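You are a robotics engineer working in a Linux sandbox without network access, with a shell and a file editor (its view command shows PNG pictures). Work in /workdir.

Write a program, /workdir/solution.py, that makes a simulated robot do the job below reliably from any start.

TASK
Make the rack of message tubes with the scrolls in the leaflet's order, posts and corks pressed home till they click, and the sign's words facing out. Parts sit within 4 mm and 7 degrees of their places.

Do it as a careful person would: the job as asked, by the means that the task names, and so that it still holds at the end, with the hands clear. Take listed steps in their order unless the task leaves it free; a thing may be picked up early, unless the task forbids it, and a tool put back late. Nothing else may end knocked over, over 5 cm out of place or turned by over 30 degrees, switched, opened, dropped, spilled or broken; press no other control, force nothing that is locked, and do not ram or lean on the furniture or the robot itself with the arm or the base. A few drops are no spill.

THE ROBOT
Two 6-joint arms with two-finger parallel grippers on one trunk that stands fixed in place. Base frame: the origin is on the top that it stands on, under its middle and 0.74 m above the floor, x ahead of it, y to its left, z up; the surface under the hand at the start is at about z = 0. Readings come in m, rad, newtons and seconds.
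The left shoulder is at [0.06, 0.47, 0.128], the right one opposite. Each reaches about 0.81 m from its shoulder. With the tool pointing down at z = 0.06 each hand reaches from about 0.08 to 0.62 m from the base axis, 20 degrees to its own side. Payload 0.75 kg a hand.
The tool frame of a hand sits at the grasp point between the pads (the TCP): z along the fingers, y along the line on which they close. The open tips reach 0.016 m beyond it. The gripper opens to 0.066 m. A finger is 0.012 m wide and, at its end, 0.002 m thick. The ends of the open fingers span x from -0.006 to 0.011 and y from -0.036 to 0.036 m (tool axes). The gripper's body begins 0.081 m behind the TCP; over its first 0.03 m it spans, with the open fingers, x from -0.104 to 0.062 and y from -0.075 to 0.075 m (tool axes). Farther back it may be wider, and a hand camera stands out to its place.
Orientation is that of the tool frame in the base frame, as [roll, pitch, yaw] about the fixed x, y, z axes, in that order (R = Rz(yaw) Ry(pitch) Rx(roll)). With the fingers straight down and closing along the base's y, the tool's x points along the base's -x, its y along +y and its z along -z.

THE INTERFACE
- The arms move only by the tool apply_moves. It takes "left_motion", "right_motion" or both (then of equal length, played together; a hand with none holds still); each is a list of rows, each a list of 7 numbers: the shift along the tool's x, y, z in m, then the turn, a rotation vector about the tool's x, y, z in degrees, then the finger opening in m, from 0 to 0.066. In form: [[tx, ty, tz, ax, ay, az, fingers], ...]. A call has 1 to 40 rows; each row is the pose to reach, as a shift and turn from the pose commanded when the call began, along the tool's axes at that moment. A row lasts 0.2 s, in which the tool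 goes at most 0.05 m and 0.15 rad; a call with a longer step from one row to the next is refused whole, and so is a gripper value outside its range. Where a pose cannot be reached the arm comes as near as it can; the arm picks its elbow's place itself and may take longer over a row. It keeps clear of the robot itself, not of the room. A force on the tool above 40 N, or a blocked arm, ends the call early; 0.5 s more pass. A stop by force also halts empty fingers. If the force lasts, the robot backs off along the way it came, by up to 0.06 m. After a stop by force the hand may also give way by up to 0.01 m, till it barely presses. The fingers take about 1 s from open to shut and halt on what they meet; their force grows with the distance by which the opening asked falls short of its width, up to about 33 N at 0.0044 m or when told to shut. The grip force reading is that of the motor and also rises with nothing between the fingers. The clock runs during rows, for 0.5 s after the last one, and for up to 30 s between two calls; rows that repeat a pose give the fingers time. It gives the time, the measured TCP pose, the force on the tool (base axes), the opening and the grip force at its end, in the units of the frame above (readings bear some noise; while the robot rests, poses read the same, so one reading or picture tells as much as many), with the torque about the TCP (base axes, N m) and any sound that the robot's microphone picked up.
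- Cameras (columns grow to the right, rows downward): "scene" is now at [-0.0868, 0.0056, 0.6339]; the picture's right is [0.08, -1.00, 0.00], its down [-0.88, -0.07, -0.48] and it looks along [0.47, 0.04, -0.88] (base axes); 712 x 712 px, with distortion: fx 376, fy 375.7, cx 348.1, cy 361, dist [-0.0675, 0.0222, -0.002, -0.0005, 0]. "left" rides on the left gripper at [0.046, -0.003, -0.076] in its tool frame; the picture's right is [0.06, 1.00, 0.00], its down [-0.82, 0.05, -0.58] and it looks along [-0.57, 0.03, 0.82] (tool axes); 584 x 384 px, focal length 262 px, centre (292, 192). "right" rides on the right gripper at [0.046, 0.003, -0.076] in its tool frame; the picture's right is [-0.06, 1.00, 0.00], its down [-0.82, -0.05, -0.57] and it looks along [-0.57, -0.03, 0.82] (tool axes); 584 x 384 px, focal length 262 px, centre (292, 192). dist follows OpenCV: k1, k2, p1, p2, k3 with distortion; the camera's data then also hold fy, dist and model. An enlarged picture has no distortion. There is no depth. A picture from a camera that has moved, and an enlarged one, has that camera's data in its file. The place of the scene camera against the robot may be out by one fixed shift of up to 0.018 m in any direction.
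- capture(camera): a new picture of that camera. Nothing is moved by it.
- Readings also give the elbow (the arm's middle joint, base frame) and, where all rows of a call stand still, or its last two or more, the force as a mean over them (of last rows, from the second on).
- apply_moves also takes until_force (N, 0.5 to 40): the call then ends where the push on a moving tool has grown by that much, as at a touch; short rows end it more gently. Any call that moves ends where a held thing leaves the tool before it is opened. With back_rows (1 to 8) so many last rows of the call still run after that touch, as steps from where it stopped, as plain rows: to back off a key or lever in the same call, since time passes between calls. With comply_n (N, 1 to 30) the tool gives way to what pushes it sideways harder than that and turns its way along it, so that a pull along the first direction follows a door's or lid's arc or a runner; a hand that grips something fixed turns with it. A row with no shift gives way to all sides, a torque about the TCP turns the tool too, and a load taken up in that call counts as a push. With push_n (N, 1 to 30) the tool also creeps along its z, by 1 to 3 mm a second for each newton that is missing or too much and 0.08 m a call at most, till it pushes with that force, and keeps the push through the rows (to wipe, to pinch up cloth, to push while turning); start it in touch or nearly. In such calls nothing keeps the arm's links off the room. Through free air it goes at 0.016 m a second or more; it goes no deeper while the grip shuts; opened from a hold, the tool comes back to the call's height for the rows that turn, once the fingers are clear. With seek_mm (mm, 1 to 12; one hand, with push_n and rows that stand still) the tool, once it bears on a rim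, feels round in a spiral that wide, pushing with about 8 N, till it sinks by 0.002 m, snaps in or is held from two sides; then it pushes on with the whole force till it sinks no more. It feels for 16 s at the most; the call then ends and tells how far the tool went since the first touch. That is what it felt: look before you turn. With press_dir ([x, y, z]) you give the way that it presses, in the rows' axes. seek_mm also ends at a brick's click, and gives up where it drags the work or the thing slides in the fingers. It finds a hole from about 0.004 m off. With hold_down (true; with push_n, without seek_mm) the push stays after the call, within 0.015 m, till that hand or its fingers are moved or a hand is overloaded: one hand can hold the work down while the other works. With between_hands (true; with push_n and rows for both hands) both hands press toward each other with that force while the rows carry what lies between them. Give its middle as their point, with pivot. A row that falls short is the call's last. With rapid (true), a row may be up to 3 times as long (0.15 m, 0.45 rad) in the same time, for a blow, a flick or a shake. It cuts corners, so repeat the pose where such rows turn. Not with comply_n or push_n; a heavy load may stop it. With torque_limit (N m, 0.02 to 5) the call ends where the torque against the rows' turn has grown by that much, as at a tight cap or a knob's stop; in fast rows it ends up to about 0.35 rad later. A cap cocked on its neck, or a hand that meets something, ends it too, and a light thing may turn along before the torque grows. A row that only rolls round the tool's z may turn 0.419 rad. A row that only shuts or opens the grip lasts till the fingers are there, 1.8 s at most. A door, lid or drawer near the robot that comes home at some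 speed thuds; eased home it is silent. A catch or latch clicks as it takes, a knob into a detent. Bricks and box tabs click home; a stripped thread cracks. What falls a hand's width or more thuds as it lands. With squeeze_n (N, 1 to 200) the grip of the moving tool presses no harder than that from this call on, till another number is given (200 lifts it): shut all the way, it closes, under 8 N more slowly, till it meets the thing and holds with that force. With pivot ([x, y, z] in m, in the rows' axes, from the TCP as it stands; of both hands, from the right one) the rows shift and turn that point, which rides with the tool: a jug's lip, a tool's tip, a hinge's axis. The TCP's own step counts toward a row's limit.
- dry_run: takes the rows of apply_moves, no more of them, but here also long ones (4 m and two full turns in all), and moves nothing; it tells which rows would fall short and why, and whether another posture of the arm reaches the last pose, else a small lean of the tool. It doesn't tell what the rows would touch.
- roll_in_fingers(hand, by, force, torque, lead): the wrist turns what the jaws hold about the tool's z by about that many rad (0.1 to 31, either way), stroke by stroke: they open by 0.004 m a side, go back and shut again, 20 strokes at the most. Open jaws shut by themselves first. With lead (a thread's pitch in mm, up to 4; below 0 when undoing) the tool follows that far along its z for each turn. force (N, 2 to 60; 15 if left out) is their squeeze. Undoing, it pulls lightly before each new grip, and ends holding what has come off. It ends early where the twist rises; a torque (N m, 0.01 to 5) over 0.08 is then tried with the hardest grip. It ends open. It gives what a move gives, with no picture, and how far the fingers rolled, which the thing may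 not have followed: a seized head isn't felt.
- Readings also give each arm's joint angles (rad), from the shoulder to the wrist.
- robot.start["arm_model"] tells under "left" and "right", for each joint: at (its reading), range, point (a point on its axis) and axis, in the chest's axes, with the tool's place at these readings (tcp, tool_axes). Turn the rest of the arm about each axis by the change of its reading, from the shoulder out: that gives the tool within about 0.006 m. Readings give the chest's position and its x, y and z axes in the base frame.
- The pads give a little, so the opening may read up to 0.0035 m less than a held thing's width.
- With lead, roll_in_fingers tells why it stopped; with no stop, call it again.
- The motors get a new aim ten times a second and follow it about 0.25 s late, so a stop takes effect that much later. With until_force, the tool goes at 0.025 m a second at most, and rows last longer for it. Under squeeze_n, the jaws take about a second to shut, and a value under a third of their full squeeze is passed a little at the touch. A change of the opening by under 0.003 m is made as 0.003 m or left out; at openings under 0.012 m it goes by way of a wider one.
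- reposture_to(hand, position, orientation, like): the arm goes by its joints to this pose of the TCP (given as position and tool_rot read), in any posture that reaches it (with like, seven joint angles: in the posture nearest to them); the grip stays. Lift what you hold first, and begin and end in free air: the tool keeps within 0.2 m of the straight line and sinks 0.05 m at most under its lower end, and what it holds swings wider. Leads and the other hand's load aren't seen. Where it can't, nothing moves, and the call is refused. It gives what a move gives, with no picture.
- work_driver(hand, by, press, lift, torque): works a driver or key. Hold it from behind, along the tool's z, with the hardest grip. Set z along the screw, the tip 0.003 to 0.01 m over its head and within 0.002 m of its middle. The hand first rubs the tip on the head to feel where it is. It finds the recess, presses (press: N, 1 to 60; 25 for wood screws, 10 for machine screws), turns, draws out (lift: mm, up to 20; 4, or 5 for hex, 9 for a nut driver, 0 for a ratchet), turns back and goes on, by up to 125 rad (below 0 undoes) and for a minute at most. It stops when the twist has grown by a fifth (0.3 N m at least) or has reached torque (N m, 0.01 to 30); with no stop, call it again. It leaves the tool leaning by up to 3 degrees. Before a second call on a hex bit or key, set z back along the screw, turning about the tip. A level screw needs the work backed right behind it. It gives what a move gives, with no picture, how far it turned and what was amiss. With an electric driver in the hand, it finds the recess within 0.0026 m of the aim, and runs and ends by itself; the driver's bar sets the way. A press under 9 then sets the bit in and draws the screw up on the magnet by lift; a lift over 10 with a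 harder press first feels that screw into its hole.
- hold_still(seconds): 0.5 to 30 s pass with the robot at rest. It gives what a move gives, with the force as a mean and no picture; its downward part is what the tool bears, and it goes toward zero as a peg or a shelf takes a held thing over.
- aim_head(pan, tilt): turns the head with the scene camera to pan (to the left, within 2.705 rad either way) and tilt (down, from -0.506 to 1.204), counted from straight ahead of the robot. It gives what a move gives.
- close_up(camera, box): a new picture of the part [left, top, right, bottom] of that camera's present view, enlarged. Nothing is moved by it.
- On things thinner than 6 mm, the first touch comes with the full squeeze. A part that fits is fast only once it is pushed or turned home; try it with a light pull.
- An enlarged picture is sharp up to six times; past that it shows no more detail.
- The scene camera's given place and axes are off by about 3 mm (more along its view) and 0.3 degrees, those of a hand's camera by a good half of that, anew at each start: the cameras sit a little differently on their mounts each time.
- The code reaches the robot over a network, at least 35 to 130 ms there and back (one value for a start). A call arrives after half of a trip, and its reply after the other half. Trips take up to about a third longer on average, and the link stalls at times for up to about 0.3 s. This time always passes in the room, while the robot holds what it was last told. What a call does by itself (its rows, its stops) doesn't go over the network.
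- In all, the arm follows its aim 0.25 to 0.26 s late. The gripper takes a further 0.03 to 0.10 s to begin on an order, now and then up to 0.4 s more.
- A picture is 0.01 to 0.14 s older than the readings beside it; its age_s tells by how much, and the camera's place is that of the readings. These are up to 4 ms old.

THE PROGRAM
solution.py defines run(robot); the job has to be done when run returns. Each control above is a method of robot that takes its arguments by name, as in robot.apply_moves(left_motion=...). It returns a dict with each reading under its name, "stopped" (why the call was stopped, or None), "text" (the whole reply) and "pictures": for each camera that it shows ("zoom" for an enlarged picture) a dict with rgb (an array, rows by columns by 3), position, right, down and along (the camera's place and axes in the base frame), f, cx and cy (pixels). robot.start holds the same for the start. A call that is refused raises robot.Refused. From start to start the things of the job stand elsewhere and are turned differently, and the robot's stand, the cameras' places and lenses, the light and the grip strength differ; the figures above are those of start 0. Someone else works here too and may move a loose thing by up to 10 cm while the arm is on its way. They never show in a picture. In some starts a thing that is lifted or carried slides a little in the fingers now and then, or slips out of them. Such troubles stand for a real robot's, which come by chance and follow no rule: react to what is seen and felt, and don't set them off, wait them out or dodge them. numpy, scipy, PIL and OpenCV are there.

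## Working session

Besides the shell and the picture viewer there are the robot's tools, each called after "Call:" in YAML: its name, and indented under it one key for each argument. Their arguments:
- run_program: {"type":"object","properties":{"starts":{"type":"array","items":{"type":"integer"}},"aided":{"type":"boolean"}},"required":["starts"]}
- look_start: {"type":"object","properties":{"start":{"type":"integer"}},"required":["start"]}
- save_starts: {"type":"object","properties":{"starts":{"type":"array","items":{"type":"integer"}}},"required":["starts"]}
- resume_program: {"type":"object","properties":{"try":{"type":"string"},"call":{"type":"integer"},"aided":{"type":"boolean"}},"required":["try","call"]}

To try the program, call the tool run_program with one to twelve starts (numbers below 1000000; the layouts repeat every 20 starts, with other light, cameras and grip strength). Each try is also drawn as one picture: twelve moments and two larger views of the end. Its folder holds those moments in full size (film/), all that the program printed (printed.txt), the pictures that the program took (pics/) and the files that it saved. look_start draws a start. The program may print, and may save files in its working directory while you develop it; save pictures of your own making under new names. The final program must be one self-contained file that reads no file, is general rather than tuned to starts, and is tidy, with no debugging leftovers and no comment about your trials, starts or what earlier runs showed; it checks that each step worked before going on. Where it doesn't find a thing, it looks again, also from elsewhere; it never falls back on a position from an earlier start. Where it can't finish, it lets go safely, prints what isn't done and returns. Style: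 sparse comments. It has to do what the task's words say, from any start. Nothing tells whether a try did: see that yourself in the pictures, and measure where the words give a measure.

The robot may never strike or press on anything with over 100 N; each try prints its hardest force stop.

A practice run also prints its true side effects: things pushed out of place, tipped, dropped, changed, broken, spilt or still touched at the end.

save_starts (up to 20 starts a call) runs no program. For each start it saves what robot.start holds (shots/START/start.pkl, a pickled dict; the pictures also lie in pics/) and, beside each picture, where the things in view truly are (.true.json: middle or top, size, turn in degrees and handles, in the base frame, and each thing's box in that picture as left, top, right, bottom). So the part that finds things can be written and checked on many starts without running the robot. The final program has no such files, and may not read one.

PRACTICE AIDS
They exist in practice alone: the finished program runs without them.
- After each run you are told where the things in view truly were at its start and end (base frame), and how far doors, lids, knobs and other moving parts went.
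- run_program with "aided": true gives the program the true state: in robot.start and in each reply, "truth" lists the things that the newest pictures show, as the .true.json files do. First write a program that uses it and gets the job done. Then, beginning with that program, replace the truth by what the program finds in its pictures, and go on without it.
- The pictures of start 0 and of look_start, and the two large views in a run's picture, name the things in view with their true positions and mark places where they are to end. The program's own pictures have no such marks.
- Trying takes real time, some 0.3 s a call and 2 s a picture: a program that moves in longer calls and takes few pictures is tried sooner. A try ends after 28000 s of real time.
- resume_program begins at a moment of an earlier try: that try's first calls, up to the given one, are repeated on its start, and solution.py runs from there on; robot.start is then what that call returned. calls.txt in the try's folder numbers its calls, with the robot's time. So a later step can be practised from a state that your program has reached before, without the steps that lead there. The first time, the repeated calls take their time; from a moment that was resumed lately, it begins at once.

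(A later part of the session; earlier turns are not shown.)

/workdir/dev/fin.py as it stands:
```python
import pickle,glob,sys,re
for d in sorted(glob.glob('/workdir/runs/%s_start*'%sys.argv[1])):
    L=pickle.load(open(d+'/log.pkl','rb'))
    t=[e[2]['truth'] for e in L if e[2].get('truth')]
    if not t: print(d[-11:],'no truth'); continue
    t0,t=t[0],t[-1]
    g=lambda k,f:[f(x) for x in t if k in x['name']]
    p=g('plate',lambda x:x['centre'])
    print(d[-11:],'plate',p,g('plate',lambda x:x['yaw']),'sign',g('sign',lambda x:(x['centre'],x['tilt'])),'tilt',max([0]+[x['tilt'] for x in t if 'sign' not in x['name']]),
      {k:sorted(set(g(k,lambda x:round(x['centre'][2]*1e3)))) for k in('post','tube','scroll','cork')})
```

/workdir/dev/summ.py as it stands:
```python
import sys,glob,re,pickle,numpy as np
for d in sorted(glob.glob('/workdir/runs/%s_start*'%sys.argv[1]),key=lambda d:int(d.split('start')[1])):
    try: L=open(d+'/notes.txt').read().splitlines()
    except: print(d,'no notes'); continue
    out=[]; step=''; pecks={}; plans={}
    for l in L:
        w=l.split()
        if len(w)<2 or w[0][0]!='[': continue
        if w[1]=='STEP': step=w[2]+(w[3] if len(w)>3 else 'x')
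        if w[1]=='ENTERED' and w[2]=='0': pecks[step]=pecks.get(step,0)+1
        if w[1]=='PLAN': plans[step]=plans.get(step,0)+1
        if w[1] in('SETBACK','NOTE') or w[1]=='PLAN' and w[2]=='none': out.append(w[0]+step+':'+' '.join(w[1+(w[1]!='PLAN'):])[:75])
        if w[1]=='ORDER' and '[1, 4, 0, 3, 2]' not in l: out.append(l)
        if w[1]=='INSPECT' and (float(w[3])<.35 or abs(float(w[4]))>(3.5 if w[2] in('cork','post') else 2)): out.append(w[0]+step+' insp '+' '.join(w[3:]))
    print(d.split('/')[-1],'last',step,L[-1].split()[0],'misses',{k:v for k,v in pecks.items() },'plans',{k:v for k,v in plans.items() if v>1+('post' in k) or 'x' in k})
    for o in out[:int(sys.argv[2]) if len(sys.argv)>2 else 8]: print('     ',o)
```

```bash
cd /workdir; python3 dev/fin.py 035; python3 dev/summ.py 035 | cut -c1-260; grep -c unlocated runs/035_start*/notes.txt | tr '\n' ' '
```

```text
035_start68 plate [[0.388, 0.015, 0.069]] [-90.0] sign [([0.353, 0.015, 0.035], 0)] tilt 0 {'post': [51], 'tube': [63], 'scroll': [57], 'cork': [107]}
035_start69 plate [[0.387, 0.013, 0.069]] [-90.0] sign [([0.354, 0.014, 0.035], 0)] tilt 0 {'post': [51], 'tube': [63], 'scroll': [57], 'cork': [107]}
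035_start70 plate [[0.389, 0.012, 0.069]] [-89.0] sign [([0.356, 0.012, 0.035], 0)] tilt 0 {'post': [51], 'tube': [63], 'scroll': [57], 'cork': [107]}
035_start71 plate [[0.386, -0.04, 0.069]] [-89.0] sign [([0.351, -0.041, 0.035], 0)] tilt 0 {'post': [51], 'tube': [63], 'scroll': [57], 'cork': [107]}
035_start72 plate [[0.388, 0.016, 0.069]] [-89.0] sign [([0.354, 0.015, 0.035], 0)] tilt 0 {'post': [51], 'tube': [63], 'scroll': [57], 'cork': [107]}
035_start75 plate [[0.388, -0.035, 0.069]] [-90.0] sign [([0.354, -0.036, 0.035], 0)] tilt 0 {'post': [51], 'tube': [63], 'scroll': [57], 'cork': [107]}
035_start76 plate [[0.379, -0.055, 0.069]] [-92.0] sign [([0.27, -0.275, 0.025], 0)] tilt 0 {'post': [51], 'tube': [63], 'scroll': [57], 'cork': [107]}
035_start77 plate [[0.386, 0.011, 0.069]] [-91.0] sign [([0.351, 0.012, 0.035], 0)] tilt 0 {'post': [51], 'tube': [63], 'scroll': [57], 'cork': [107]}
035_start68 last 20sign [644] misses {} plans {'2post': 3}
035_start69 last 20sign [748] misses {} plans {'1post': 3, '3x': 1, '8tube': 2, '9tube': 6}
      [45]1post:the post is not where it was
      [172]3x:PLAN none tube
      [323]9tube:PLAN none tube
      [323]9tube:PLAN none tube
      [323]9tube:PLAN none tube
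      [323]9tube:PLAN none tube
      [323]9tube:the tube can't be gripped as it is needed
035_start70 last 20sign [640] misses {} plans {'2post': 3}
035_start71 last 20sign [752] misses {'20sign': 2} plans {'2post': 3, '19cork': 2}
035_start72 last 20sign [637] misses {} plans {'1post': 3, '3x': 1}
      [45]1post:the post lies otherwise than it seemed
035_start75 last 20sign [732] misses {} plans {'1post': 3, '2post': 3, '9tube': 2, '19cork': 2}
      [65]1post:the fingers met something above the post
035_start76 last 19cork [1227] misses {'2post': 2, '19cork': 25} plans {'2post': 8, '4plate': 2, '9tube': 3, '19cork': 11}
      [83]2post:PLAN none post
      [83]2post:PLAN none post
      [83]2post:PLAN none post
      [83]2post:PLAN none post
      [83]2post:the post can't be gripped as it is needed
      [127]2post:no room for the left hand with the post
      [216]4plate:stopped in row 7 (right hand): the held thing left the tool; the commanded 
      [379]9tube:stopped in row 9 (left hand): the held thing left the tool; the commanded p
035_start77 last 20sign [723] misses {} plans {'2post': 3, '9tube': 2, '18cork': 2, '19cork': 2}
      [552]18cork:the cork is not where it was
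runs/035_start68/notes.txt:6 runs/035_start69/notes.txt:4 runs/035_start70/notes.txt:8 runs/035_start71/notes.txt:2 runs/035_start72/notes.txt:4 runs/035_start75/notes.txt:4 runs/035_start76/notes.txt:4 runs/035_start77/notes.txt:9 
```

```bash
cd /workdir; ls; ls dev; wc -l src/*; ls dev/resume.txt
```

```text
build.py
dev
mont.py
pics
runs
shots
solution.py
src
src_bak_019
src_bak_021
src_bak_024
src_bak_027
src_old
start0
tab.py
v
__pycache__
c1.py
c2.py
c3.py
c4.py
cache.py
core.py
corkcases.pkl
devtail.py
ed.py
fin.py
hand.py
handposes.pkl
io_.py
kin.py
lib.py
logwrap.py
looks.pkl
looptail.py
mosaics.pkl
mouth.pkl
pics.py
pushtail.py
rd.py
resume.old
see.py
signtail.py
site1.pkl
sol024.py
sol027.py
sol035.py
st.py
summ.py
t1.py
t10.py
t11.py
t12.py
t2.py
t3.py
t4.py
t5.py
t5b.py
t6.py
t7.py
t8.py
t9.py
u1.py
u10.py
u11.py
u2.py
u3.py
u4.py
u5.py
u6.py
u7.py
u8.py
u9.py
w1.py
w10.py
w11.py
w12.py
w13.py
w14.py
w15.py
w2.py
w3.py
w4.py
w5.py
w6.py
w7.py
w8.py
w9.py
x1.py
x2.py
x3.py
x4.py
x5.py
x6.py
y1.py
y2.py
y3.py
y4.py
y5.py
y6.py
z1.py
z2.py
z3.py
z4.py
  120 src/a_geometry.py
  169 src/b_things.py
  220 src/c_view.py
  333 src/d_find.py
  275 src/e_arm.py
  173 src/f_plan.py
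  220 src/g_site.py
  199 src/h_hands.py
  359 src/i_job.py
 2068 totalls: cannot access 'dev/resume.txt': No such file or directory
```

```bash
cd /workdir; cat src/i_job.py
```

```text
# ---------------------------------------------------------------- the steps

SCROLL_DEPTH, SIGN_LEAN, SIGN_SKEW = 0.042, 9 * DEG, 5 * DEG
# How much it matters that the hand is upright.
CARE = {'post': 5, 'plate': 3, 'tube': 2, 'scroll': 1, 'cork': 5, 'sign': 3}
# A part that is off by more than this is gripped anew.
AMISS = {'post': 0.007, 'plate': 0.004, 'tube': 0.004, 'scroll': 0.004, 'cork': 0.007, 'sign': 0.003}


def leaning(pose, angle, height=0.0):
    """The pose tipped toward the robot, about its point at that height."""
    return pose @ frame(UP * height, turn(1, -angle)) @ frame(-UP * height)


def cornered(place, side, depth, slide, skew=SIGN_SKEW):
    """The leaning sign, skewed so that the corner on one side is lowest: at that depth, and that far from the slot's end."""
    corner = frame([0, side * SOLIDS['sign'][0][0][1], 0])
    skewed = frame([0, -side * slide, 0], turn(0, -side * skew))
    return leaning(lifted(place, SLOT_DEPTH - depth), SIGN_LEAN) @ corner @ skewed @ inv(corner)


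def approach(site, kind, y):
    """The last pose in which such a part is held."""
    if kind == 'scroll':
        return lifted(site.place('tube', y), 0.085 - SCROLL_DEPTH)
    if kind == 'sign':
        return cornered(site.place('sign'), -1, 0, 0.004)
    return site.place(kind, y)


def see_rack(site, views):
    base = site.base
    base.pose = levelled(base.pose, MAT_TOP)
    if (refit(base, views, site.things, weights([0.003, 0.003, 0.0004], [0.002, 0.002, 0.015]), 0.005) < 0.45
            and refit(base, views, site.things, weights([0.01, 0.01, 0.0004], [0.002, 0.002, 0.06]), 0.016) < 0.3):
        raise Setback('the base is not where it was')


def see_tube(site, views, y):
    """The pose of the mouth of the tube in that pocket; tubes lean a little."""
    tube = site.mounted('tube', y)
    tube.pose = site.place('tube', y)
    pivot = tube.pose @ frame([0, 0, 0.027])
    refit(tube, views, site.things, prior_about(tube, pivot, [0.0008, 0.0008, 0.0006], [0.025, 0.025, 0.01]), 0.004)
    return tube.pose @ frame([0, 0, tube.length])


def offer(site, arm, pose, gap):
    """Holds the part over its place, and measures both it and the rack."""
    views = bring(site, arm, pose, gap, CARE[arm.held.kind], [site.base])
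    see_rack(site, views)
    return views


def spiral(spread, looks, pecks):
    """For each look, the shifts at which to feel for an opening."""
    k = np.arange(looks * pecks)
    return (spread * np.sqrt(k) * [np.cos(2.4 * k), np.sin(2.4 * k)]).T.reshape(looks, pecks, 2)


def enter(arm, mouth, depth, shifts, run_up=1.0):
    """Pecks about the pose at which the held thing meets its opening, till it goes in by that depth."""
    foot = arm.held.seat
    mouth = alike(arm.held.kind, mouth, arm.held.pose)
    bias = np.zeros(6)
    # Pecks that stop short of the opening show where the joints come to rest.
    for gain in (0.7, 0.4) if run_up else ():
        arm.peck(lifted(nudged(mouth, -bias), 0.004) @ inv(foot), run_up)
        bias += gain * offset(arm.held.pose, mouth) * [1, 1, 0, 0, 0, 1]
    for k, shift in enumerate(np.pad(shifts, ((0, 0), (0, 4)))):
        arm.peck(lifted(nudged(mouth, shift - bias), -0.003) @ inv(foot), run_up)
        short = arm.sink(lifted(mouth, -depth) @ inv(foot), foot[:3, 3], 3.0)
        if short < 0.0015:
            return True
        if short > depth + 0.005:
            break
        bias += 0.25 * (offset(arm.held.pose, mouth) - shift) * [1, 1, 0, 0, 0, 1]
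    return False


def press(arm, about, track, forces, floor=0.0):
    """Pushes down ever harder, till the part clicks or the point that pushes has slipped under the floor."""
    for force in forces:
        if arm.robot.clicked or (arm.pose @ np.r_[about, 1])[2] < floor:
            break
        try:
            arm.bear(force, about, track)
        except Setback:
            if arm.lost:
                raise


def tamp(site, thing, y):
    """Presses on the part's top with shut fingers."""
    pokes = pokes_for(thing.kind)
    cost, tools = site.space(thing).rate(site.arms, thing, thing.pose, pokes, 8)
    if not np.isfinite(cost).any():
        raise Setback('no room to press the %s' % thing.kind)
    a, h = np.unravel_index(cost.argmin(), cost.shape)
    arm, tool, tip = site.arms[a], tools[a, h], carry(pokes[h], thing.length * UP[None])[0]
    arm.opening = OPENING[thing.kind]
    come_over(site, arm, tool)
    arm.line(lifted(tool, 0.02))
    before = thing.at(z=thing.length)
    see_thing(site, arm, thing)
    tool = frame(thing.at(z=thing.length) - before) @ tool
    arm.grip(0.001)
    arm.peck(lifted(tool, 0.001))
    arm.sink(lifted(tool, -0.010), tip, 2.0)
    if abs(arm.error(tool, tip)[2]) < 0.008:
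        press(arm, tip, arm.pose, (8, 13, 16, 19, 22, 26), site.place(thing.kind, y)[2, 3] + thing.length - 0.005)
    arm.relax()
    rise(site, arm)
    arm.grip(OPENING[thing.kind])


def snap_in(site, arm, mouth, shifts, forces):
    """Sets a post or cork on its opening and presses on it; false where it didn't find the opening."""
    site.robot.heard = ''
    try:
        if enter(arm, mouth, 0.006, shifts):
            foot, entered = arm.held.seat[:3, 3], arm.pose
            press(arm, foot, holding(arm, mouth), forces)
            # The wrist yields sideways under the push; left so, it would drag the base along.
            arm.line(lifted(entered, -arm.error(entered, foot)[2]))
        elif not site.robot.clicked:
            return False
    except Setback:
        if not site.robot.clicked:
            raise
    let_go(site, arm, site.base, mouth @ frame([0, 0, -0.007]))
    return True


def mount_post(site, arm, y):
    for shifts in spiral(0.0004, 7, 2):
        offer(site, arm, site.place('post', y), 0.028)
        if snap_in(site, arm, lifted(site.place('post', y), 0.010), shifts, (4, 9, 14, 17)):
            return
    raise Setback("the post didn't go over its stud")


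def mount_plate(site, arm, y):
    for shifts in spiral(0.0003, 5, 5):
        offer(site, arm, site.place('plate'), 0.022)
        if enter(arm, lifted(site.place('plate'), 0.010), 0.009, shifts):
            return let_go(site, arm, site.base, site.place('plate'))
    raise Setback("the plate didn't go over the pins")


def mount_tube(site, arm, y):
    through = SEAT_HEIGHT['plate'] + 0.006 - TUBE_SEAT
    for shifts in spiral(0.0005, 5, 2):
        offer(site, arm, site.place('tube', y), through + 0.016)
        if enter(arm, lifted(site.place('tube', y), through), 0.006, shifts):
            arm.line(holding(arm, lifted(site.place('tube', y), POCKET_DEPTH + 0.008)), 0.008)
            return seat_tube(site, arm, y)
    raise Setback("the tube didn't go through the plate")


def seat_tube(site, arm, y):
    """Finds the pocket for a tube that is through the plate. It is not drawn back, as it might take the plate along."""
    for shifts in spiral(0.0008, 4, 2):
        if enter(arm, lifted(site.place('tube', y), POCKET_DEPTH), POCKET_DEPTH - 0.001, shifts, run_up=0):
            break
        arm.relax()
        see_rack(site, see_hold(site, arm, site.base))
    arm.sink(lifted(arm.pose, -0.006), np.zeros(3), 2.0)
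    let_go(site, arm, site.base, site.place('tube', y))


def mount_scroll(site, arm, y):
    for shifts in spiral(0.0007, 5, 2):
        mouth = see_tube(site, offer(site, arm, approach(site, 'scroll', y), SCROLL_DEPTH + 0.025), y)
        if enter(arm, mouth, 0.006, shifts):
            deep = holding(arm, mouth @ frame([0, 0, -SCROLL_DEPTH]))
            arm.line(deep, 0.008)
            if abs(arm.error(deep, np.zeros(3))[2]) < 0.006:
                return let_go(site, arm, site.base, site.place('scroll', y))
    raise Setback("the scroll didn't go into its tube")


def mount_cork(site, arm, y):
    for shifts in spiral(0.0004, 5, 3):
        mouth = see_tube(site, offer(site, arm, site.place('cork', y), 0.035), y)
        if snap_in(site, arm, mouth, shifts, (4, 7)):
            return
    raise Setback("the cork didn't go into its tube")


def mount_sign(site, arm, y):
    """The hand fits beside the plate only if it leans, so the sign goes in aslant, and by one corner first."""
    for side, shifts in zip(itertools.cycle((-1, 1)), spiral(0.0003, 8, 4)):
        try:
            offer(site, arm, cornered(site.place('sign', y), side, 0, 0.004), 0.018)
        except NoRoom:
            continue
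        mouth = cornered(site.place('sign', y), side, 0, 0.004)
        if enter(arm, mouth, SLOT_DEPTH + 0.0005, shifts, run_up=0.5) and seat_sign(site, arm, side):
            return
    raise Setback("the sign didn't go into its slot")


def seat_sign(site, arm, side):
    """Slides the corner up to the slot's end and lowers the other; then the near finger nudges the sign upright."""
    sign, place = arm.held, site.place('sign')
    place = place @ frame([(inv(place) @ sign.pose)[0, 3] - (inv(place) @ cornered(place, side, 0, 0))[0, 3], 0, 0])
    for way in ((0.002, 0.003), (0.003, -0.0015), (0.004, -0.002, 0)):
        arm.line(holding(arm, cornered(place, side, *way)), 0.002)
    if arm.sink(holding(arm, cornered(place, side, SLOT_DEPTH + 0.0005, 0, 0)), sign.seat[:3, 3], 5.0) > 0.0018:
        return False
    arm.relax()
    arm.grip(OPENING['sign'])
    slack = arm.opening / 2 - sign.radius
    arm.line(holding(arm, leaning(place @ frame([slack - 0.0005, 0, 0.001]), 22 * DEG, 0.0245)), 0.002)
    let_go(site, arm, site.base, site.place('sign'))
    return True


MOUNT = {'post': mount_post, 'plate': mount_plate, 'tube': mount_tube, 'scroll': mount_scroll, 'cork': mount_cork,
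         'sign': mount_sign}
RESEAT = {'tube': seat_tube, 'sign': mount_sign}


def inspect(site, part, y):
    """Whether the part is to be seen at its place, and by how much it stands proud or askew there."""
    views = site.watch(part, site.base)
    see_rack(site, views)
    part.pose = place = site.place(part.kind, y)

    def colour(kind, *axes):
        return views[-1].sample(likeness(views[-1], kind), views[-1].project(carry(place, lattice(*axes))))

    if part.kind == 'sign':
        face = colour('sign', [-0.0025], [-0.036, 0.036], np.arange(-0.01, 0.045, 0.0005)).reshape(2, -1).sum(1) * 0.0005
        part.pose = leaning(place @ frame([0.002, 0, min(np.ptp(face), SLOT_DEPTH) / 2]), SIGN_LEAN)
        return face.min() > 0.012, max(2 * np.ptp(face), *abs(face - (part.length - SLOT_DEPTH + 0.001)))
    play = 0.003 if part.kind == 'scroll' else 0.001
    prior = prior_about(part, place, [play, play, 0.005], [0.05, 0.05, 0.01])
    there = refit(part, views, site.things, prior, 0.008) > enough(part, 0.44)
    if part.kind == 'cork' and views[-1].sees(part.at(z=part.length)):
        there = colour('wood', *[[-0.005, 0, 0.005]] * 2, [part.length + 0.002]).mean() > 0.25
    return there, part.at()[2] - place[2, 3]


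def install(site, kind, y, hue=None):
    """Mounts a part, and works on it till it is seen to be seated or heard to click."""
    for round_ in range(4):
        if not site.mounted(kind, y):
            MOUNT[kind](site, fetch(site, kind, hue, approach(site, kind, y), CARE[kind]), y)
        part, snaps = site.mounted(kind, y), kind in ('post', 'cork')
        if snaps and site.robot.clicked:
            break
        there, proud = inspect(site, part, y)
        if not there or proud > AMISS[kind]:
            withdraw(site)
            there, proud = inspect(site, part, y)
        if not there:
            site.forget(part)
            raise Setback('the %s has left its place' % kind)
        if proud > AMISS[kind]:
            part.rest_on(site.base if kind == 'sign' else None, part.pose)
            _, found, arm, hold, _ = plan(site, [part], approach(site, kind, y))
            if found and kind in RESEAT:
                pick(site, arm, part, hold)
                RESEAT[kind](site, arm, y)
        elif not snaps:
            break
        elif round_ < 3:
            tamp(site, part, y)
        elif abs(proud) < 0.0015:
            print('no click was heard, but the %s looks seated' % kind)
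            break
    else:
        raise Setback("the %s isn't seated" % kind)
    part.pose = site.place(kind, y)
    if kind in ('post', 'plate'):
        site.base.riders.append(part)


def clear_behind(site):
    """Brings forward the parts that the finished rack would put out of reach."""
    if site.attempt > 3:
        return
    for arm in site.arms:
        if arm.held:
            move(site, [arm.held], None) or set_aside(site, arm)
    for thing in site.loose('tube') + site.loose('cork'):
        others = site.loose('tube') + site.loose('cork')
        if site.space(*others, ahead=True).rate(site.arms, thing, thing.pose, holds_for(thing.kind))[0].min() > 3:
            move(site, [thing], None)


def withdraw(site):
    """Takes the hands out of the work, with what they still hold."""
    for arm in site.arms:
        if not arm.parked:
            arm.relax(6)
            if arm.lost:
                site.forget(arm.held)
                arm.held = None
            if not arm.held and arm.opening < arm.width:
                arm.grip(min(WIDE_OPEN, arm.width + 0.008))
            rise(site, arm)
            site.park(arm)
            arm.reset()


def persist(site, action, *arguments):
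    """Tries the action till it works, looking at everything anew after each setback."""
    site.mishaps = []
    for site.attempt in range(6):
        try:
            if site.attempt:
                withdraw(site)
                site.survey()
            return action(site, *arguments)
        except (Setback, ValueError) as why:
            print('setback:', why)
            site.mishaps += [arm.pose for arm in site.arms if not arm.parked]
    raise Trouble('too many setbacks')


def steps(site):
    yield Site.survey,
    yield from ((install, 'post', y) for y in STUDS)
    yield clear_behind,
    yield install, 'plate', 0.0
    yield from ((install, 'tube', y) for y in POCKETS[::-1])
    yield from ((install, 'scroll', y, hue) for y, hue in zip(POCKETS, site.hues))
    yield from ((install, 'cork', y) for y in POCKETS)
    yield install, 'sign', 0.0


def retire(site):
    """Leaves the hands empty and clear of the work."""
    for _ in range(3):
        try:
            withdraw(site)
            for arm in site.arms:
                if arm.held:
                    set_aside(site, arm)
                    site.park(arm)
            return
        except Setback as why:
            print('setback:', why)


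def run(robot):
    site, to_mount = Site(robot), dict(PARTS)
    try:
        site.orient()
        for action, *arguments in steps(site):
            persist(site, action, *arguments)
            if action is install:
                to_mount[arguments[0]] -= 1
    except (Trouble, Setback) as why:
        print('not done: %s; still to mount: %s' % (why, ', '.join('%d x %s' % (n, k) for k, n in to_mount.items() if n)))
    retire(site)
```

```bash
cd /workdir; cat src/e_arm.py src/h_hands.py
```

```text
# ---------------------------------------------------------------- the arms

UPPER_ARM, FOREARM, HAND, CRANK = 0.30594, 0.300, 0.1998, 0.1974
JOINT_LOW = np.array([-2.9, -1.7, 0.55, -1.35, 0.25, -2.9])
JOINT_HIGH = np.array([2.9, 1.15, 2.95, 1.35, 2.1, 2.9])
JOINT_STIFFNESS = np.array([43, 265, 227, 10, 37, 10.4])
# By how much a joint trails its aim: from friction, and for each metre of the hand's lever.
JOINT_FRICTION = np.array([3.7, 9.5, 6.1, 2.5, 4.9, 5.6]) * 1e-3
JOINT_SAG = np.array([0, 47, 22, 140, 48, 0]) * 1e-3
SHOULDER = np.eye(6)[1]
RUN_UP = np.array([7, 0, 0, 12, 0, 12]) * 1e-3
FINGER_TIP, WIDE_OPEN = 0.016, 0.066
# Points on the fingers' rail, the camera, the hand's overhang and the wrist.
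GRIPPER_BODY = [
    np.vstack([lattice(np.linspace(-1, 1, 5) * (0.035 - 0.2 * abs(y)), [y], [-0.078, -0.105])
               for y in np.linspace(-0.075, 0.075, 11)]),
    lattice([0.030, 0.046, 0.062], [-0.015, 0, 0.015], [-0.078, -0.100]),
    np.vstack([lattice(np.linspace(-0.104, -0.032, 5), [-0.024, 0, 0.024], [-0.088]),
               lattice([-0.115, -0.032], [-0.024, 0, 0.024], [-0.110, -0.135])]),
    lattice([-0.04, 0, 0.04], [-0.04, 0, 0.04], [-0.105, -0.14, -0.18, -0.22])]
# Spread of the errors in the joint readings, the shoulder's place, and the camera's place and turn.
CALIBRATION_PRIOR = weights([0.015] * 3, [0.05] * 3, [0.008] * 3, [0.002] * 3, [0.005] * 3)
VIEW_NOISE = inv(weights([0.0002] * 3, [0.0007] * 3))


def forward(q):
    waist = turn(2, q[..., 0])
    R = waist @ turn(1, q[..., 1] + q[..., 2])
    wrist = (waist @ turn(1, q[..., 1] + CRANK))[..., 2] * UPPER_ARM + R[..., 2] * FOREARM
    R = R @ turn(2, q[..., 3]) @ turn(1, q[..., 4]) @ turn(2, q[..., 5])
    return frame(wrist + R[..., 2] * HAND, R)


def inverse(T):
    w = T[..., :3, 3] - T[..., :3, 2] * HAND
    waist, out = np.arctan2(w[..., 1], w[..., 0]), norm(w[..., :2], axis=-1)
    bend = np.arccos(np.clip(((w ** 2).sum(-1) - UPPER_ARM ** 2 - FOREARM ** 2) / (2 * UPPER_ARM * FOREARM), -1, 1))
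    upper = np.arctan2(out, w[..., 2]) - np.arctan2(FOREARM * np.sin(bend), UPPER_ARM + FOREARM * np.cos(bend))
    R = np.swapaxes(turn(2, waist) @ turn(1, upper + bend), -1, -2) @ T[..., :3, :3]
    return np.stack([waist, upper - CRANK, bend + CRANK, np.arctan2(R[..., 1, 2], R[..., 0, 2]),
                     np.arccos(np.clip(R[..., 2, 2], -1, 1)), np.arctan2(R[..., 2, 1], -R[..., 2, 0])], -1)


def jacobian(q, about):
    return offset(forward(q + np.eye(6) * 1e-5) @ frame(about), forward(q) @ frame(about)).T / 1e-5


def lead(q, ways):
    """How far the aim runs ahead of joints that move the given ways (-1 to 1)."""
    sag = -JOINT_SAG * jacobian(q, [0, 0, -0.12])[2]
    return ways * (JOINT_FRICTION + 0.4 * abs(sag)) - sag


def pointing(azimuth, tilt=0.0, roll=0.0):
    return turn(2, azimuth) @ turn(1, np.pi - tilt) @ turn(2, roll)


def finger_points(opening, side):
    points = []
    for back in (0, 0.004, 0.009, 0.015, 0.022, 0.030, 0.040, 0.052, 0.066, 0.078):
        k = min(back / 0.066, 1)
        xs = np.linspace(-0.004 - 0.025 * k, 0.010 + 0.018 * k, 3 + int(3 * k))
        points.append(lattice(xs, side * (opening / 2 + np.array([0, 0.002 + 0.024 * k])), [FINGER_TIP - back]))
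    return np.vstack(points)


def gripper_points(opening):
    """Points on the gripper's skin, and the room that each should keep."""
    points = np.vstack([finger_points(opening, -1), finger_points(opening, 1), *GRIPPER_BODY])
    return points, np.clip((FINGER_TIP - points[:, 2]) * 0.06, 0, 0.012)


class Link:
    """The robot's controls; keeps what the microphone picks up."""

    def __init__(self, robot):
        self.robot, self.start, self.heard = robot, robot.start, ''

    def __call__(self, control, **arguments):
        try:
            reply = getattr(self.robot, control)(**arguments)
        except self.robot.Refused as why:
            raise Setback(str(why))
        self.heard += str(reply.get('heard') or '')
        return reply

    @property
    def clicked(self):
        return 'snap' in self.heard


class Arm:
    def __init__(self, robot, side):
        self.robot, self.side, self.sign = robot, side, 1 if side == 'left' else -1
        self.stand = frame([0.06, 0.47 * self.sign, 0.128])
        self.origin = np.eye(4)
        self.errors, self.covariance, self.views = np.zeros(15), inv(CALIBRATION_PRIOR), []
        self.opening, self.held = WIDE_OPEN, None
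        self.read(robot.start)
        self.aim = self.joints
        self.mount = inv(self.stand @ forward(self.joints)) @ stated_pose(robot.start['pictures'][side])
        self.rest = inverse(frame([0.19, -0.02 * self.sign, 0.172], pointing(0)))

    def read(self, reply):
        R = Rotation.from_euler('xyz', reply[self.side + '_tool_rot']).as_matrix()
        self.joints = inverse(inv(self.stand) @ frame(reply[self.side + '_position'], R))
        self.width = reply[self.side + '_gripper_width']

    def tool(self, q, errors=None):
        errors = self.errors if errors is None else errors
        return frame(errors[6:9]) @ self.origin @ self.stand @ forward(q + errors[:6])

    def camera(self, q, errors):
        return self.tool(q, errors) @ frame(errors[9:12]) @ self.mount @ frame(R=rot(errors[12:]))

    def joints_for(self, T):
        return inverse(inv(frame(self.errors[6:9]) @ self.origin @ self.stand) @ T) - self.errors[:6]

    @property
    def pose(self):
        return self.tool(self.joints)

    @property
    def shoulder(self):
        return (self.origin @ self.stand)[:3, 3] + self.errors[6:9]

    @property
    def lost(self):
        """Whether the fingers have shut on nothing where they held a thing."""
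        return self.held is not None and self.width < 1.1 * self.held.radius

    @property
    def parked(self):
        return self.aim is self.rest

    def off_wall(self, q):
        """Whether the elbow keeps off the wall at the table's right end."""
        return self.shoulder[1] + 0.3 * np.sin(q[..., 0]) * np.sin(q[..., 1]) > 0.062 - TABLE_END

    def reaches(self, q):
        return ((q > JOINT_LOW) & (q < JOINT_HIGH)).all(-1) & self.off_wall(q)

    def reset(self):
        """Goes to the resting pose, after which the commanded pose is known."""
        T = self.stand @ forward(self.rest)
        self.read(self.robot('reposture_to', hand=self.side, position=T[:3, 3].tolist(),
                             orientation=Rotation.from_matrix(T[:3, :3]).as_euler('xyz').tolist()))
        self.aim = self.rest

    def play(self, aims, **options):
        """One row for each set of joints."""
        for first in range(0, len(aims), 40):
            chunk = np.array(aims[first:first + 40])
            steps = offset(inv(forward(self.aim)) @ forward(chunk), np.eye(4))
            rows = np.c_[steps[:, :3], steps[:, 3:] / DEG, np.full(len(chunk), self.opening)]
            reply = self.robot('apply_moves', **{self.side + '_motion': rows.tolist()}, **options)
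            self.read(reply)
            self.aim = self.joints if reply['stopped'] else chunk[-1]
            if reply['stopped']:
                raise Setback(reply['stopped'])

    def sweep(self, vias, step=0.035):
        """Moves the aim through the sets of joints, in rows no longer than the step."""
        aims, last = [], self.aim
        for q in vias:
            poses = forward(np.linspace(last, q, 9))
            travel = offset(poses[1:], poses[:-1])
            n = 8 * max(norm(travel[:, :3], axis=1).max() / step, norm(travel[:, 3:], axis=1).max() / 0.13)
            aims += list(np.linspace(last, q, int(n) + 2)[1:])
            last = q
        self.play(aims)

    def follow(self, path, step):
        """Takes the joints along the path, with the aim leading each by its slack."""
        aims, ways = [], np.zeros(6)
        for a, b in zip(path, path[1:]):
            before, ways = ways, np.clip(ways + (b - a) / 0.004, -1, 1)
            aims += [a + lead(a, ways)] * (not aims or bool(abs(ways - before).max() > 0.7)) + [b + lead(b, ways)]
        self.sweep(aims, step)

    def line(self, goal, step=0.012):
        change = offset(goal, self.pose)
        n = int(max(norm(change[:3]) / step, norm(change[3:]) / 0.08)) + 1
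        path = self.joints_for(nudged(self.pose, np.outer(np.arange(n + 1) / n, change)))
        if abs(np.diff(path, axis=0)).max() > 0.5:
            raise NoRoom('the %s arm has no straight way there' % self.side)
        self.follow(path, 2 * step)

    def peck(self, goal, run_up=1.0):
        """Rises and comes down on the goal. Joints stick in small steps, so the idle ones take a run-up."""
        top, half, near, end = self.joints_for(lifted(goal, np.array([0.011, 0.007, 0.0035, 0])))
        start = top - np.where(end < top, -1, 1) * RUN_UP * run_up
        up = self.joints_for(lifted(self.pose, max(0.001, goal[2, 3] + 0.010 - self.pose[2, 3])))
        self.follow([self.joints, up, start, half, half, near, end], 0.03)

    def error(self, goal, about):
        return offset(goal @ frame(about), self.pose @ frame(about))

    def motion(self, about):
        """How a point of the tool shifts and turns with each joint."""
        return np.kron(np.eye(2), self.origin[:3, :3]) @ jacobian(self.joints + self.errors[:6], about)

    @property
    def push(self):
        """The downward force that the shoulder has beyond its friction."""
        beyond = (self.aim - self.joints - lead(self.joints, 1))[1]
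        return beyond * JOINT_STIFFNESS[1] / norm(forward(self.joints)[:2, 3])

    def sink(self, goal, about, force=4.0):
        """Lowers the tool by the shoulder; gives how far above the goal it was held up."""
        for _ in range(25):
            left = -self.error(goal, about)[2]
            if left < 0.0006 or self.push > force:
                break
            slack = max(0, (self.joints + lead(self.joints, 0.8) - self.aim)[1])
            self.play([self.aim + SHOULDER * (slack - min(0.8 * left + 0.0002, 0.004) / self.motion(about)[2, 1])])
        return left

    def bear(self, force, about, track):
        """Has a point of the tool push down with that force, on the upright through the track pose."""
        q = self.joints_for(lifted(track, -self.error(track, about)[2]))
        self.sweep([q + lead(q, SHOULDER) - force * self.motion(about)[2] / JOINT_STIFFNESS], 0.008)

    def relax(self, rows=1):
        """Stops pushing."""
        self.play([self.joints + lead(self.joints, 0.3 * SHOULDER)] * rows)

    def grip(self, opening, **options):
        self.opening = opening
        self.play([self.aim], **options)

    def forearm(self):
        """Points about the forearm, in the tool frame."""
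        back = (turn(2, self.joints[3]) @ turn(1, self.joints[4]) @ turn(2, self.joints[5]))[2]
        return np.vstack([lattice(*[[-0.035, 0.035]] * 3) - HAND * UP - length * back for length in (0, 0.22)])

    def mask(self, view, body=False):
        parts = [finger_points(self.width + 0.002, side) for side in (-1, 1)] + [*GRIPPER_BODY, self.forearm()] * body
        clear = np.ones_like(view.free)
        for points in parts:
            view.blot(clear, carry(self.pose, points))
        view.free = view.free * cv2.erode(clear, np.ones((7, 7)))

    def look(self, things, wide=False):
        """A picture by the hand's camera; where it shows the mat well, it also refines the calibration."""
        picture = self.robot('capture', camera=self.side)['pictures'][self.side]
        q = self.joints = inverse(inv(self.stand) @ stated_pose(picture) @ inv(self.mount))
        view = View(picture, self.camera(q, self.errors))
        self.mask(view)
        J = np.stack([offset(self.camera(q, self.errors + e * 1e-5), view.pose) for e in np.eye(15)], 1) / 1e-5
        spread = J @ self.covariance @ J.T + 9 * VIEW_NOISE
        if np.trace(spread[3:, 3:]) > 0.012 ** 2:
            view.match_mat(spread, things)
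            wide = True
        info = None if wide else view.locate(spread, things)
        if info is None:
            info = view.locate(spread + inv(weights([0.004] * 3, [0.008] * 3)), things, (12, 6, 3))
        view.located = info is not None
        if view.located:
            self.views.append((q, view.pose, np.linalg.cholesky(inv(inv(info + np.eye(6)) + VIEW_NOISE))))
            self.calibrate()
        view.pose = self.camera(q, self.errors)
        return view

    def calibrate(self):
        q, seen, root = (np.array(a) for a in zip(*self.views))

        def misfit(errors):
            return np.einsum('ni,nij->nj', offset(self.camera(q, errors), seen), root).ravel()

        for scale in (300.0, 20.0, 4.0):
            self.errors, info = solve(misfit, CALIBRATION_PRIOR / scale ** 2, scale, self.errors, 2)
        self.covariance = inv(info * scale ** 2 + CALIBRATION_PRIOR)


# ---------------------------------------------------------------- handling

SQUEEZE = {'post': 200, 'tube': 22, 'cork': 200, 'scroll': 10, 'plate': 200, 'sign': 200}


def rise(site, arm):
    """Lifts the hand straight up till it clears the parts."""
    hover = site.space(arm.held).hover(arm.pose, lowest(arm.held) if arm.held else 1.0)
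    steps = lifted(arm.pose, np.linspace(0.01, hover[2, 3] - arm.pose[2, 3], 12))
    within = arm.joints_for(steps)[:, 2] > 0.4
    arm.line(steps[max(within.sum() - 1, 0)])


def come_over(site, arm, tool):
    low = lowest(arm.held, tool @ arm.held.seat) if arm.held else 1.0
    joints = arm.joints_for(site.space(arm.held).hover(tool, low))
    site.travel(arm, joints + lead(joints, -0.5 * SHOULDER))


def tool_for(site, arm, thing, pose, hold, care=1.0):
    cost, tools = site.space(thing).rate([arm], thing, pose, hold[None], care)
    if not np.isfinite(cost).all():
        raise NoRoom('no room for the %s hand with the %s' % (arm.side, thing.kind))
    return tools[0, 0]


def alike(kind, pose, near):
    """Of the poses that look like this one, the one turned most like the near one."""
    R = near[:3, :3].T @ pose[:3, :3]
    spin = np.arctan2(R[0, 1] - R[1, 0], R[0, 0] + R[1, 1])
    return pose @ frame(R=turn(2, spin if kind in ROUND else np.pi * round(spin / np.pi)))


def see_hold(site, arm, *also):
    """Measures how the thing sits in the fingers, as it may have slid; gives the views."""
    thing = arm.held
    views = site.watch(thing, *also)
    open_views = [views[0].unmasked()] + views[1:]
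    pads = arm.pose @ frame([PAD_X, 0, GRIP_POINT[thing.kind][1]])
    best = refit(thing, open_views, [], prior_about(thing, pads, [0.001, 0.0015, 0.001], [0.01, 0.015, 0.01]), 0.004)
    firm = pose = thing.pose

    def slide(fitting):
        return fitting(thing, open_views, [], prior_about(thing, pads, [0.005, 0.001, 0.005], [0.015, 0.15, 0.015]), 0.012)

    for pitch in (0, -0.4, 0.4, -0.8, 0.8):
        thing.pose = pads @ frame(R=turn(1, pitch)) @ inv(pads) @ firm
        slid = slide(refit)
        if slid > best + (0.1 if pitch else 0.06):
            best, pose = slid, thing.pose
        if best > enough(thing, 0.55):
            break
    thing.pose = pose
    if thing.kind in UNLIKE_ENDS and slide(refit_ends) and thing.pose[:3, 2] @ pose[:3, 2] < 0:
        raise NoRoom('the %s is held the wrong way round' % thing.kind)
    thing.pose = pose
    return views


def see_thing(site, arm, thing):
    """A close look at a thing that is to be gripped; it may turn out to rest in another way."""
    views = site.watch(thing) if thing.kind in ROUND and not thing.bearer else [arm.look(site.things)]
    if thing.bearer:
        prior = prior_about(thing, thing.pose, [0.002, 0.002, 0.001], [0.06, 0.06, 0.01])
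        borne_out = refit(thing, views, site.things, prior, 0.007)
    else:
        borne_out = refit_ends(thing, views[:1], site.things, rest_prior(thing), 0.007)
    if len(views) > 1 and borne_out < enough(thing, 0.6):
        others = [t for t in site.things + site.stands if t is not thing]
        for rival in find(views, thing.kind, 1, thing.middle[:2] + [[-0.025], [0.025]], others, thing.hue):
            if rival.edge > max(enough(thing, 0.5), support(thing, views, others) + 0.08):
                thing.pose, borne_out = rival.pose, rival.edge
    if borne_out < enough(thing, 0.5 if thing.doubtful else 0.4):
        if thing.bearer is not site.base:
            site.forget(thing)
        raise Setback('the %s is not where it was' % thing.kind)
    thing.doubtful = False


def pick(site, arm, thing, hold):
    """Takes hold of the thing, unless a close look calls for another plan."""
    about = np.array([PAD_X, 0, GRIP_POINT[thing.kind][1]])
    tool = tool_for(site, arm, thing, thing.pose, hold)
    top, expected = carry(thing.pose, thing.corners())[:, 2].max(), thing.pose
    arm.opening = OPENING[thing.kind]
    come_over(site, arm, tool)
    arm.line(lifted(tool, top + 0.035 - tool[2, 3]))
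    if thing.bearer is not site.base:
        see_thing(site, arm, thing)
    if expected[:3, 2] @ thing.pose[:3, 2] < 0.9 or norm(expected[:3, 3] - thing.at()) > 0.015:
        raise NoRoom('the %s lies otherwise than it seemed' % thing.kind)
    tool = tool_for(site, arm, thing, thing.pose, hold)
    arm.line(lifted(tool, top + 0.024 - tool[2, 3]))
    arm.line(lifted(tool, 0.002), 0.008)
    if arm.sink(tool, about) > 0.003:
        raise Setback('the fingers met something above the %s' % thing.kind)
    arm.grip(0, squeeze_n=SQUEEZE[thing.kind])
    if not -0.0045 < arm.width - 2 * thing.radius < 0.002:
        raise Setback('the fingers missed the %s' % thing.kind)
    arm.held = thing
    thing.rest_on(arm, tool @ hold)
    up_to_pads = frame(UP * carry(inv(hold), about[None])[0])
    grip = thing.seat @ up_to_pads
    pitch = Rotation.from_matrix(grip[:3, :3] @ hold[:3, :3].T).as_rotvec()[1]
    thing.seat = frame(grip[:3, 3] * [1, 0, 1], turn(1, pitch) @ hold[:3, :3]) @ inv(up_to_pads)


def bring(site, arm, pose, gap, care=1.0, also=()):
    """Carries the held thing to the gap above the pose; gives two views of it there."""
    thing = arm.held
    tool = tool_for(site, arm, thing, pose, thing.seat, care)
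    if norm(arm.error(tool, thing.seat[:3, 3]) * [1, 1, 0, 0.05, 0.05, 0.05]) > 0.012:
        if lowest(thing) < site.space(thing).clear - 0.01:
            rise(site, arm)
        come_over(site, arm, tool)
    elif lowest(thing) < lowest(thing, pose) + gap - 0.008:
        arm.line(lifted(arm.pose, lowest(thing, pose) + gap - lowest(thing)))
    arm.line(lifted(tool, gap))
    return see_hold(site, arm, *also)


def holding(arm, pose):
    """The tool pose, near the present one, that has the held thing at the pose."""
    return alike(arm.held.kind, pose, arm.held.pose) @ inv(arm.held.seat)


def let_go(site, arm, bearer, pose):
    thing, arm.held = arm.held, None
    thing.rest_on(bearer, pose)
    arm.relax()
    arm.grip(OPENING[thing.kind])
    rise(site, arm)


def put_down(site, arm, pose):
    thing = arm.held
    bring(site, arm, pose, 0.022)
    tool, about = holding(arm, pose), thing.seat[:3, 3]
    arm.line(lifted(tool, 0.003), 0.008)
    arm.sink(lifted(tool, -0.004), about, 2.0)
    let_go(site, arm, None, frame([*(thing.at()[:2] - pose[:2, 3]), 0]) @ pose)


def move(site, things, goal, care=1.0, regrip=False):
    """Gets one of the things into a hand that can take it to the goal, putting it down on the way where needed.

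    With no goal it is stood at a free spot. Gives the hand, or None where there is no way.
    """
    for _ in range(8):
        _, thing, arm, hold, pose = plan(site, things, goal, care, regrip and things[0].bearer in site.arms)
        if thing is None:
            return None
        try:
            if not arm.held:
                pick(site, arm, thing, hold)
                rise(site, arm)
            things, regrip = [thing], False
            if pose is not goal:
                put_down(site, arm, pose)
            if pose is goal or goal is None and thing.standing:
                return arm
        except NoRoom:
            rise(site, arm)
    return None


def fetch(site, kind, hue, goal, care):
    """Gets such a part into a hand, after taking away its neighbours if they hem it in."""
    for _ in range(4):
        things = ([arm.held for arm in site.arms if arm.held]
                  or [t for t in site.loose(kind, hue) if norm(t.middle[:2] - goal[:2, 3]) < 0.025] or site.loose(kind, hue))
        if not things:
            raise Setback('no %s is to be seen' % kind)
        arm = things[0].kind == kind and move(site, things, goal, care, site.attempt > 1)
        if arm:
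            return arm
        busy = [arm for arm in site.arms if arm.held]
        if busy:
            set_aside(site, busy[0])
        elif not things[0].bearer:
            if kind == 'scroll':
                things[0].pose = things[0].pose @ FLIPS[kind]
            near = [t for t in site.things if t.kind in ROUND and not t.bearer and t is not things[0]]
            near = sorted((norm(t.middle - things[0].middle), i, t) for i, t in enumerate(near))
            any(move(site, [t], None) for distance, _, t in near if distance < 0.1)
    raise Setback("the %s can't be gripped as it is needed" % kind)


def set_aside(site, arm):
    """Puts what the hand holds on a free spot, turned as it is."""
    thing = arm.held
    for spot, _ in site.space(thing).spots(12):
        try:
            return put_down(site, arm, frame(spot - [*thing.middle[:2], lowest(thing)]) @ thing.pose)
        except NoRoom:
            continue
    raise Setback('there is no place to put the %s down' % thing.kind)
```

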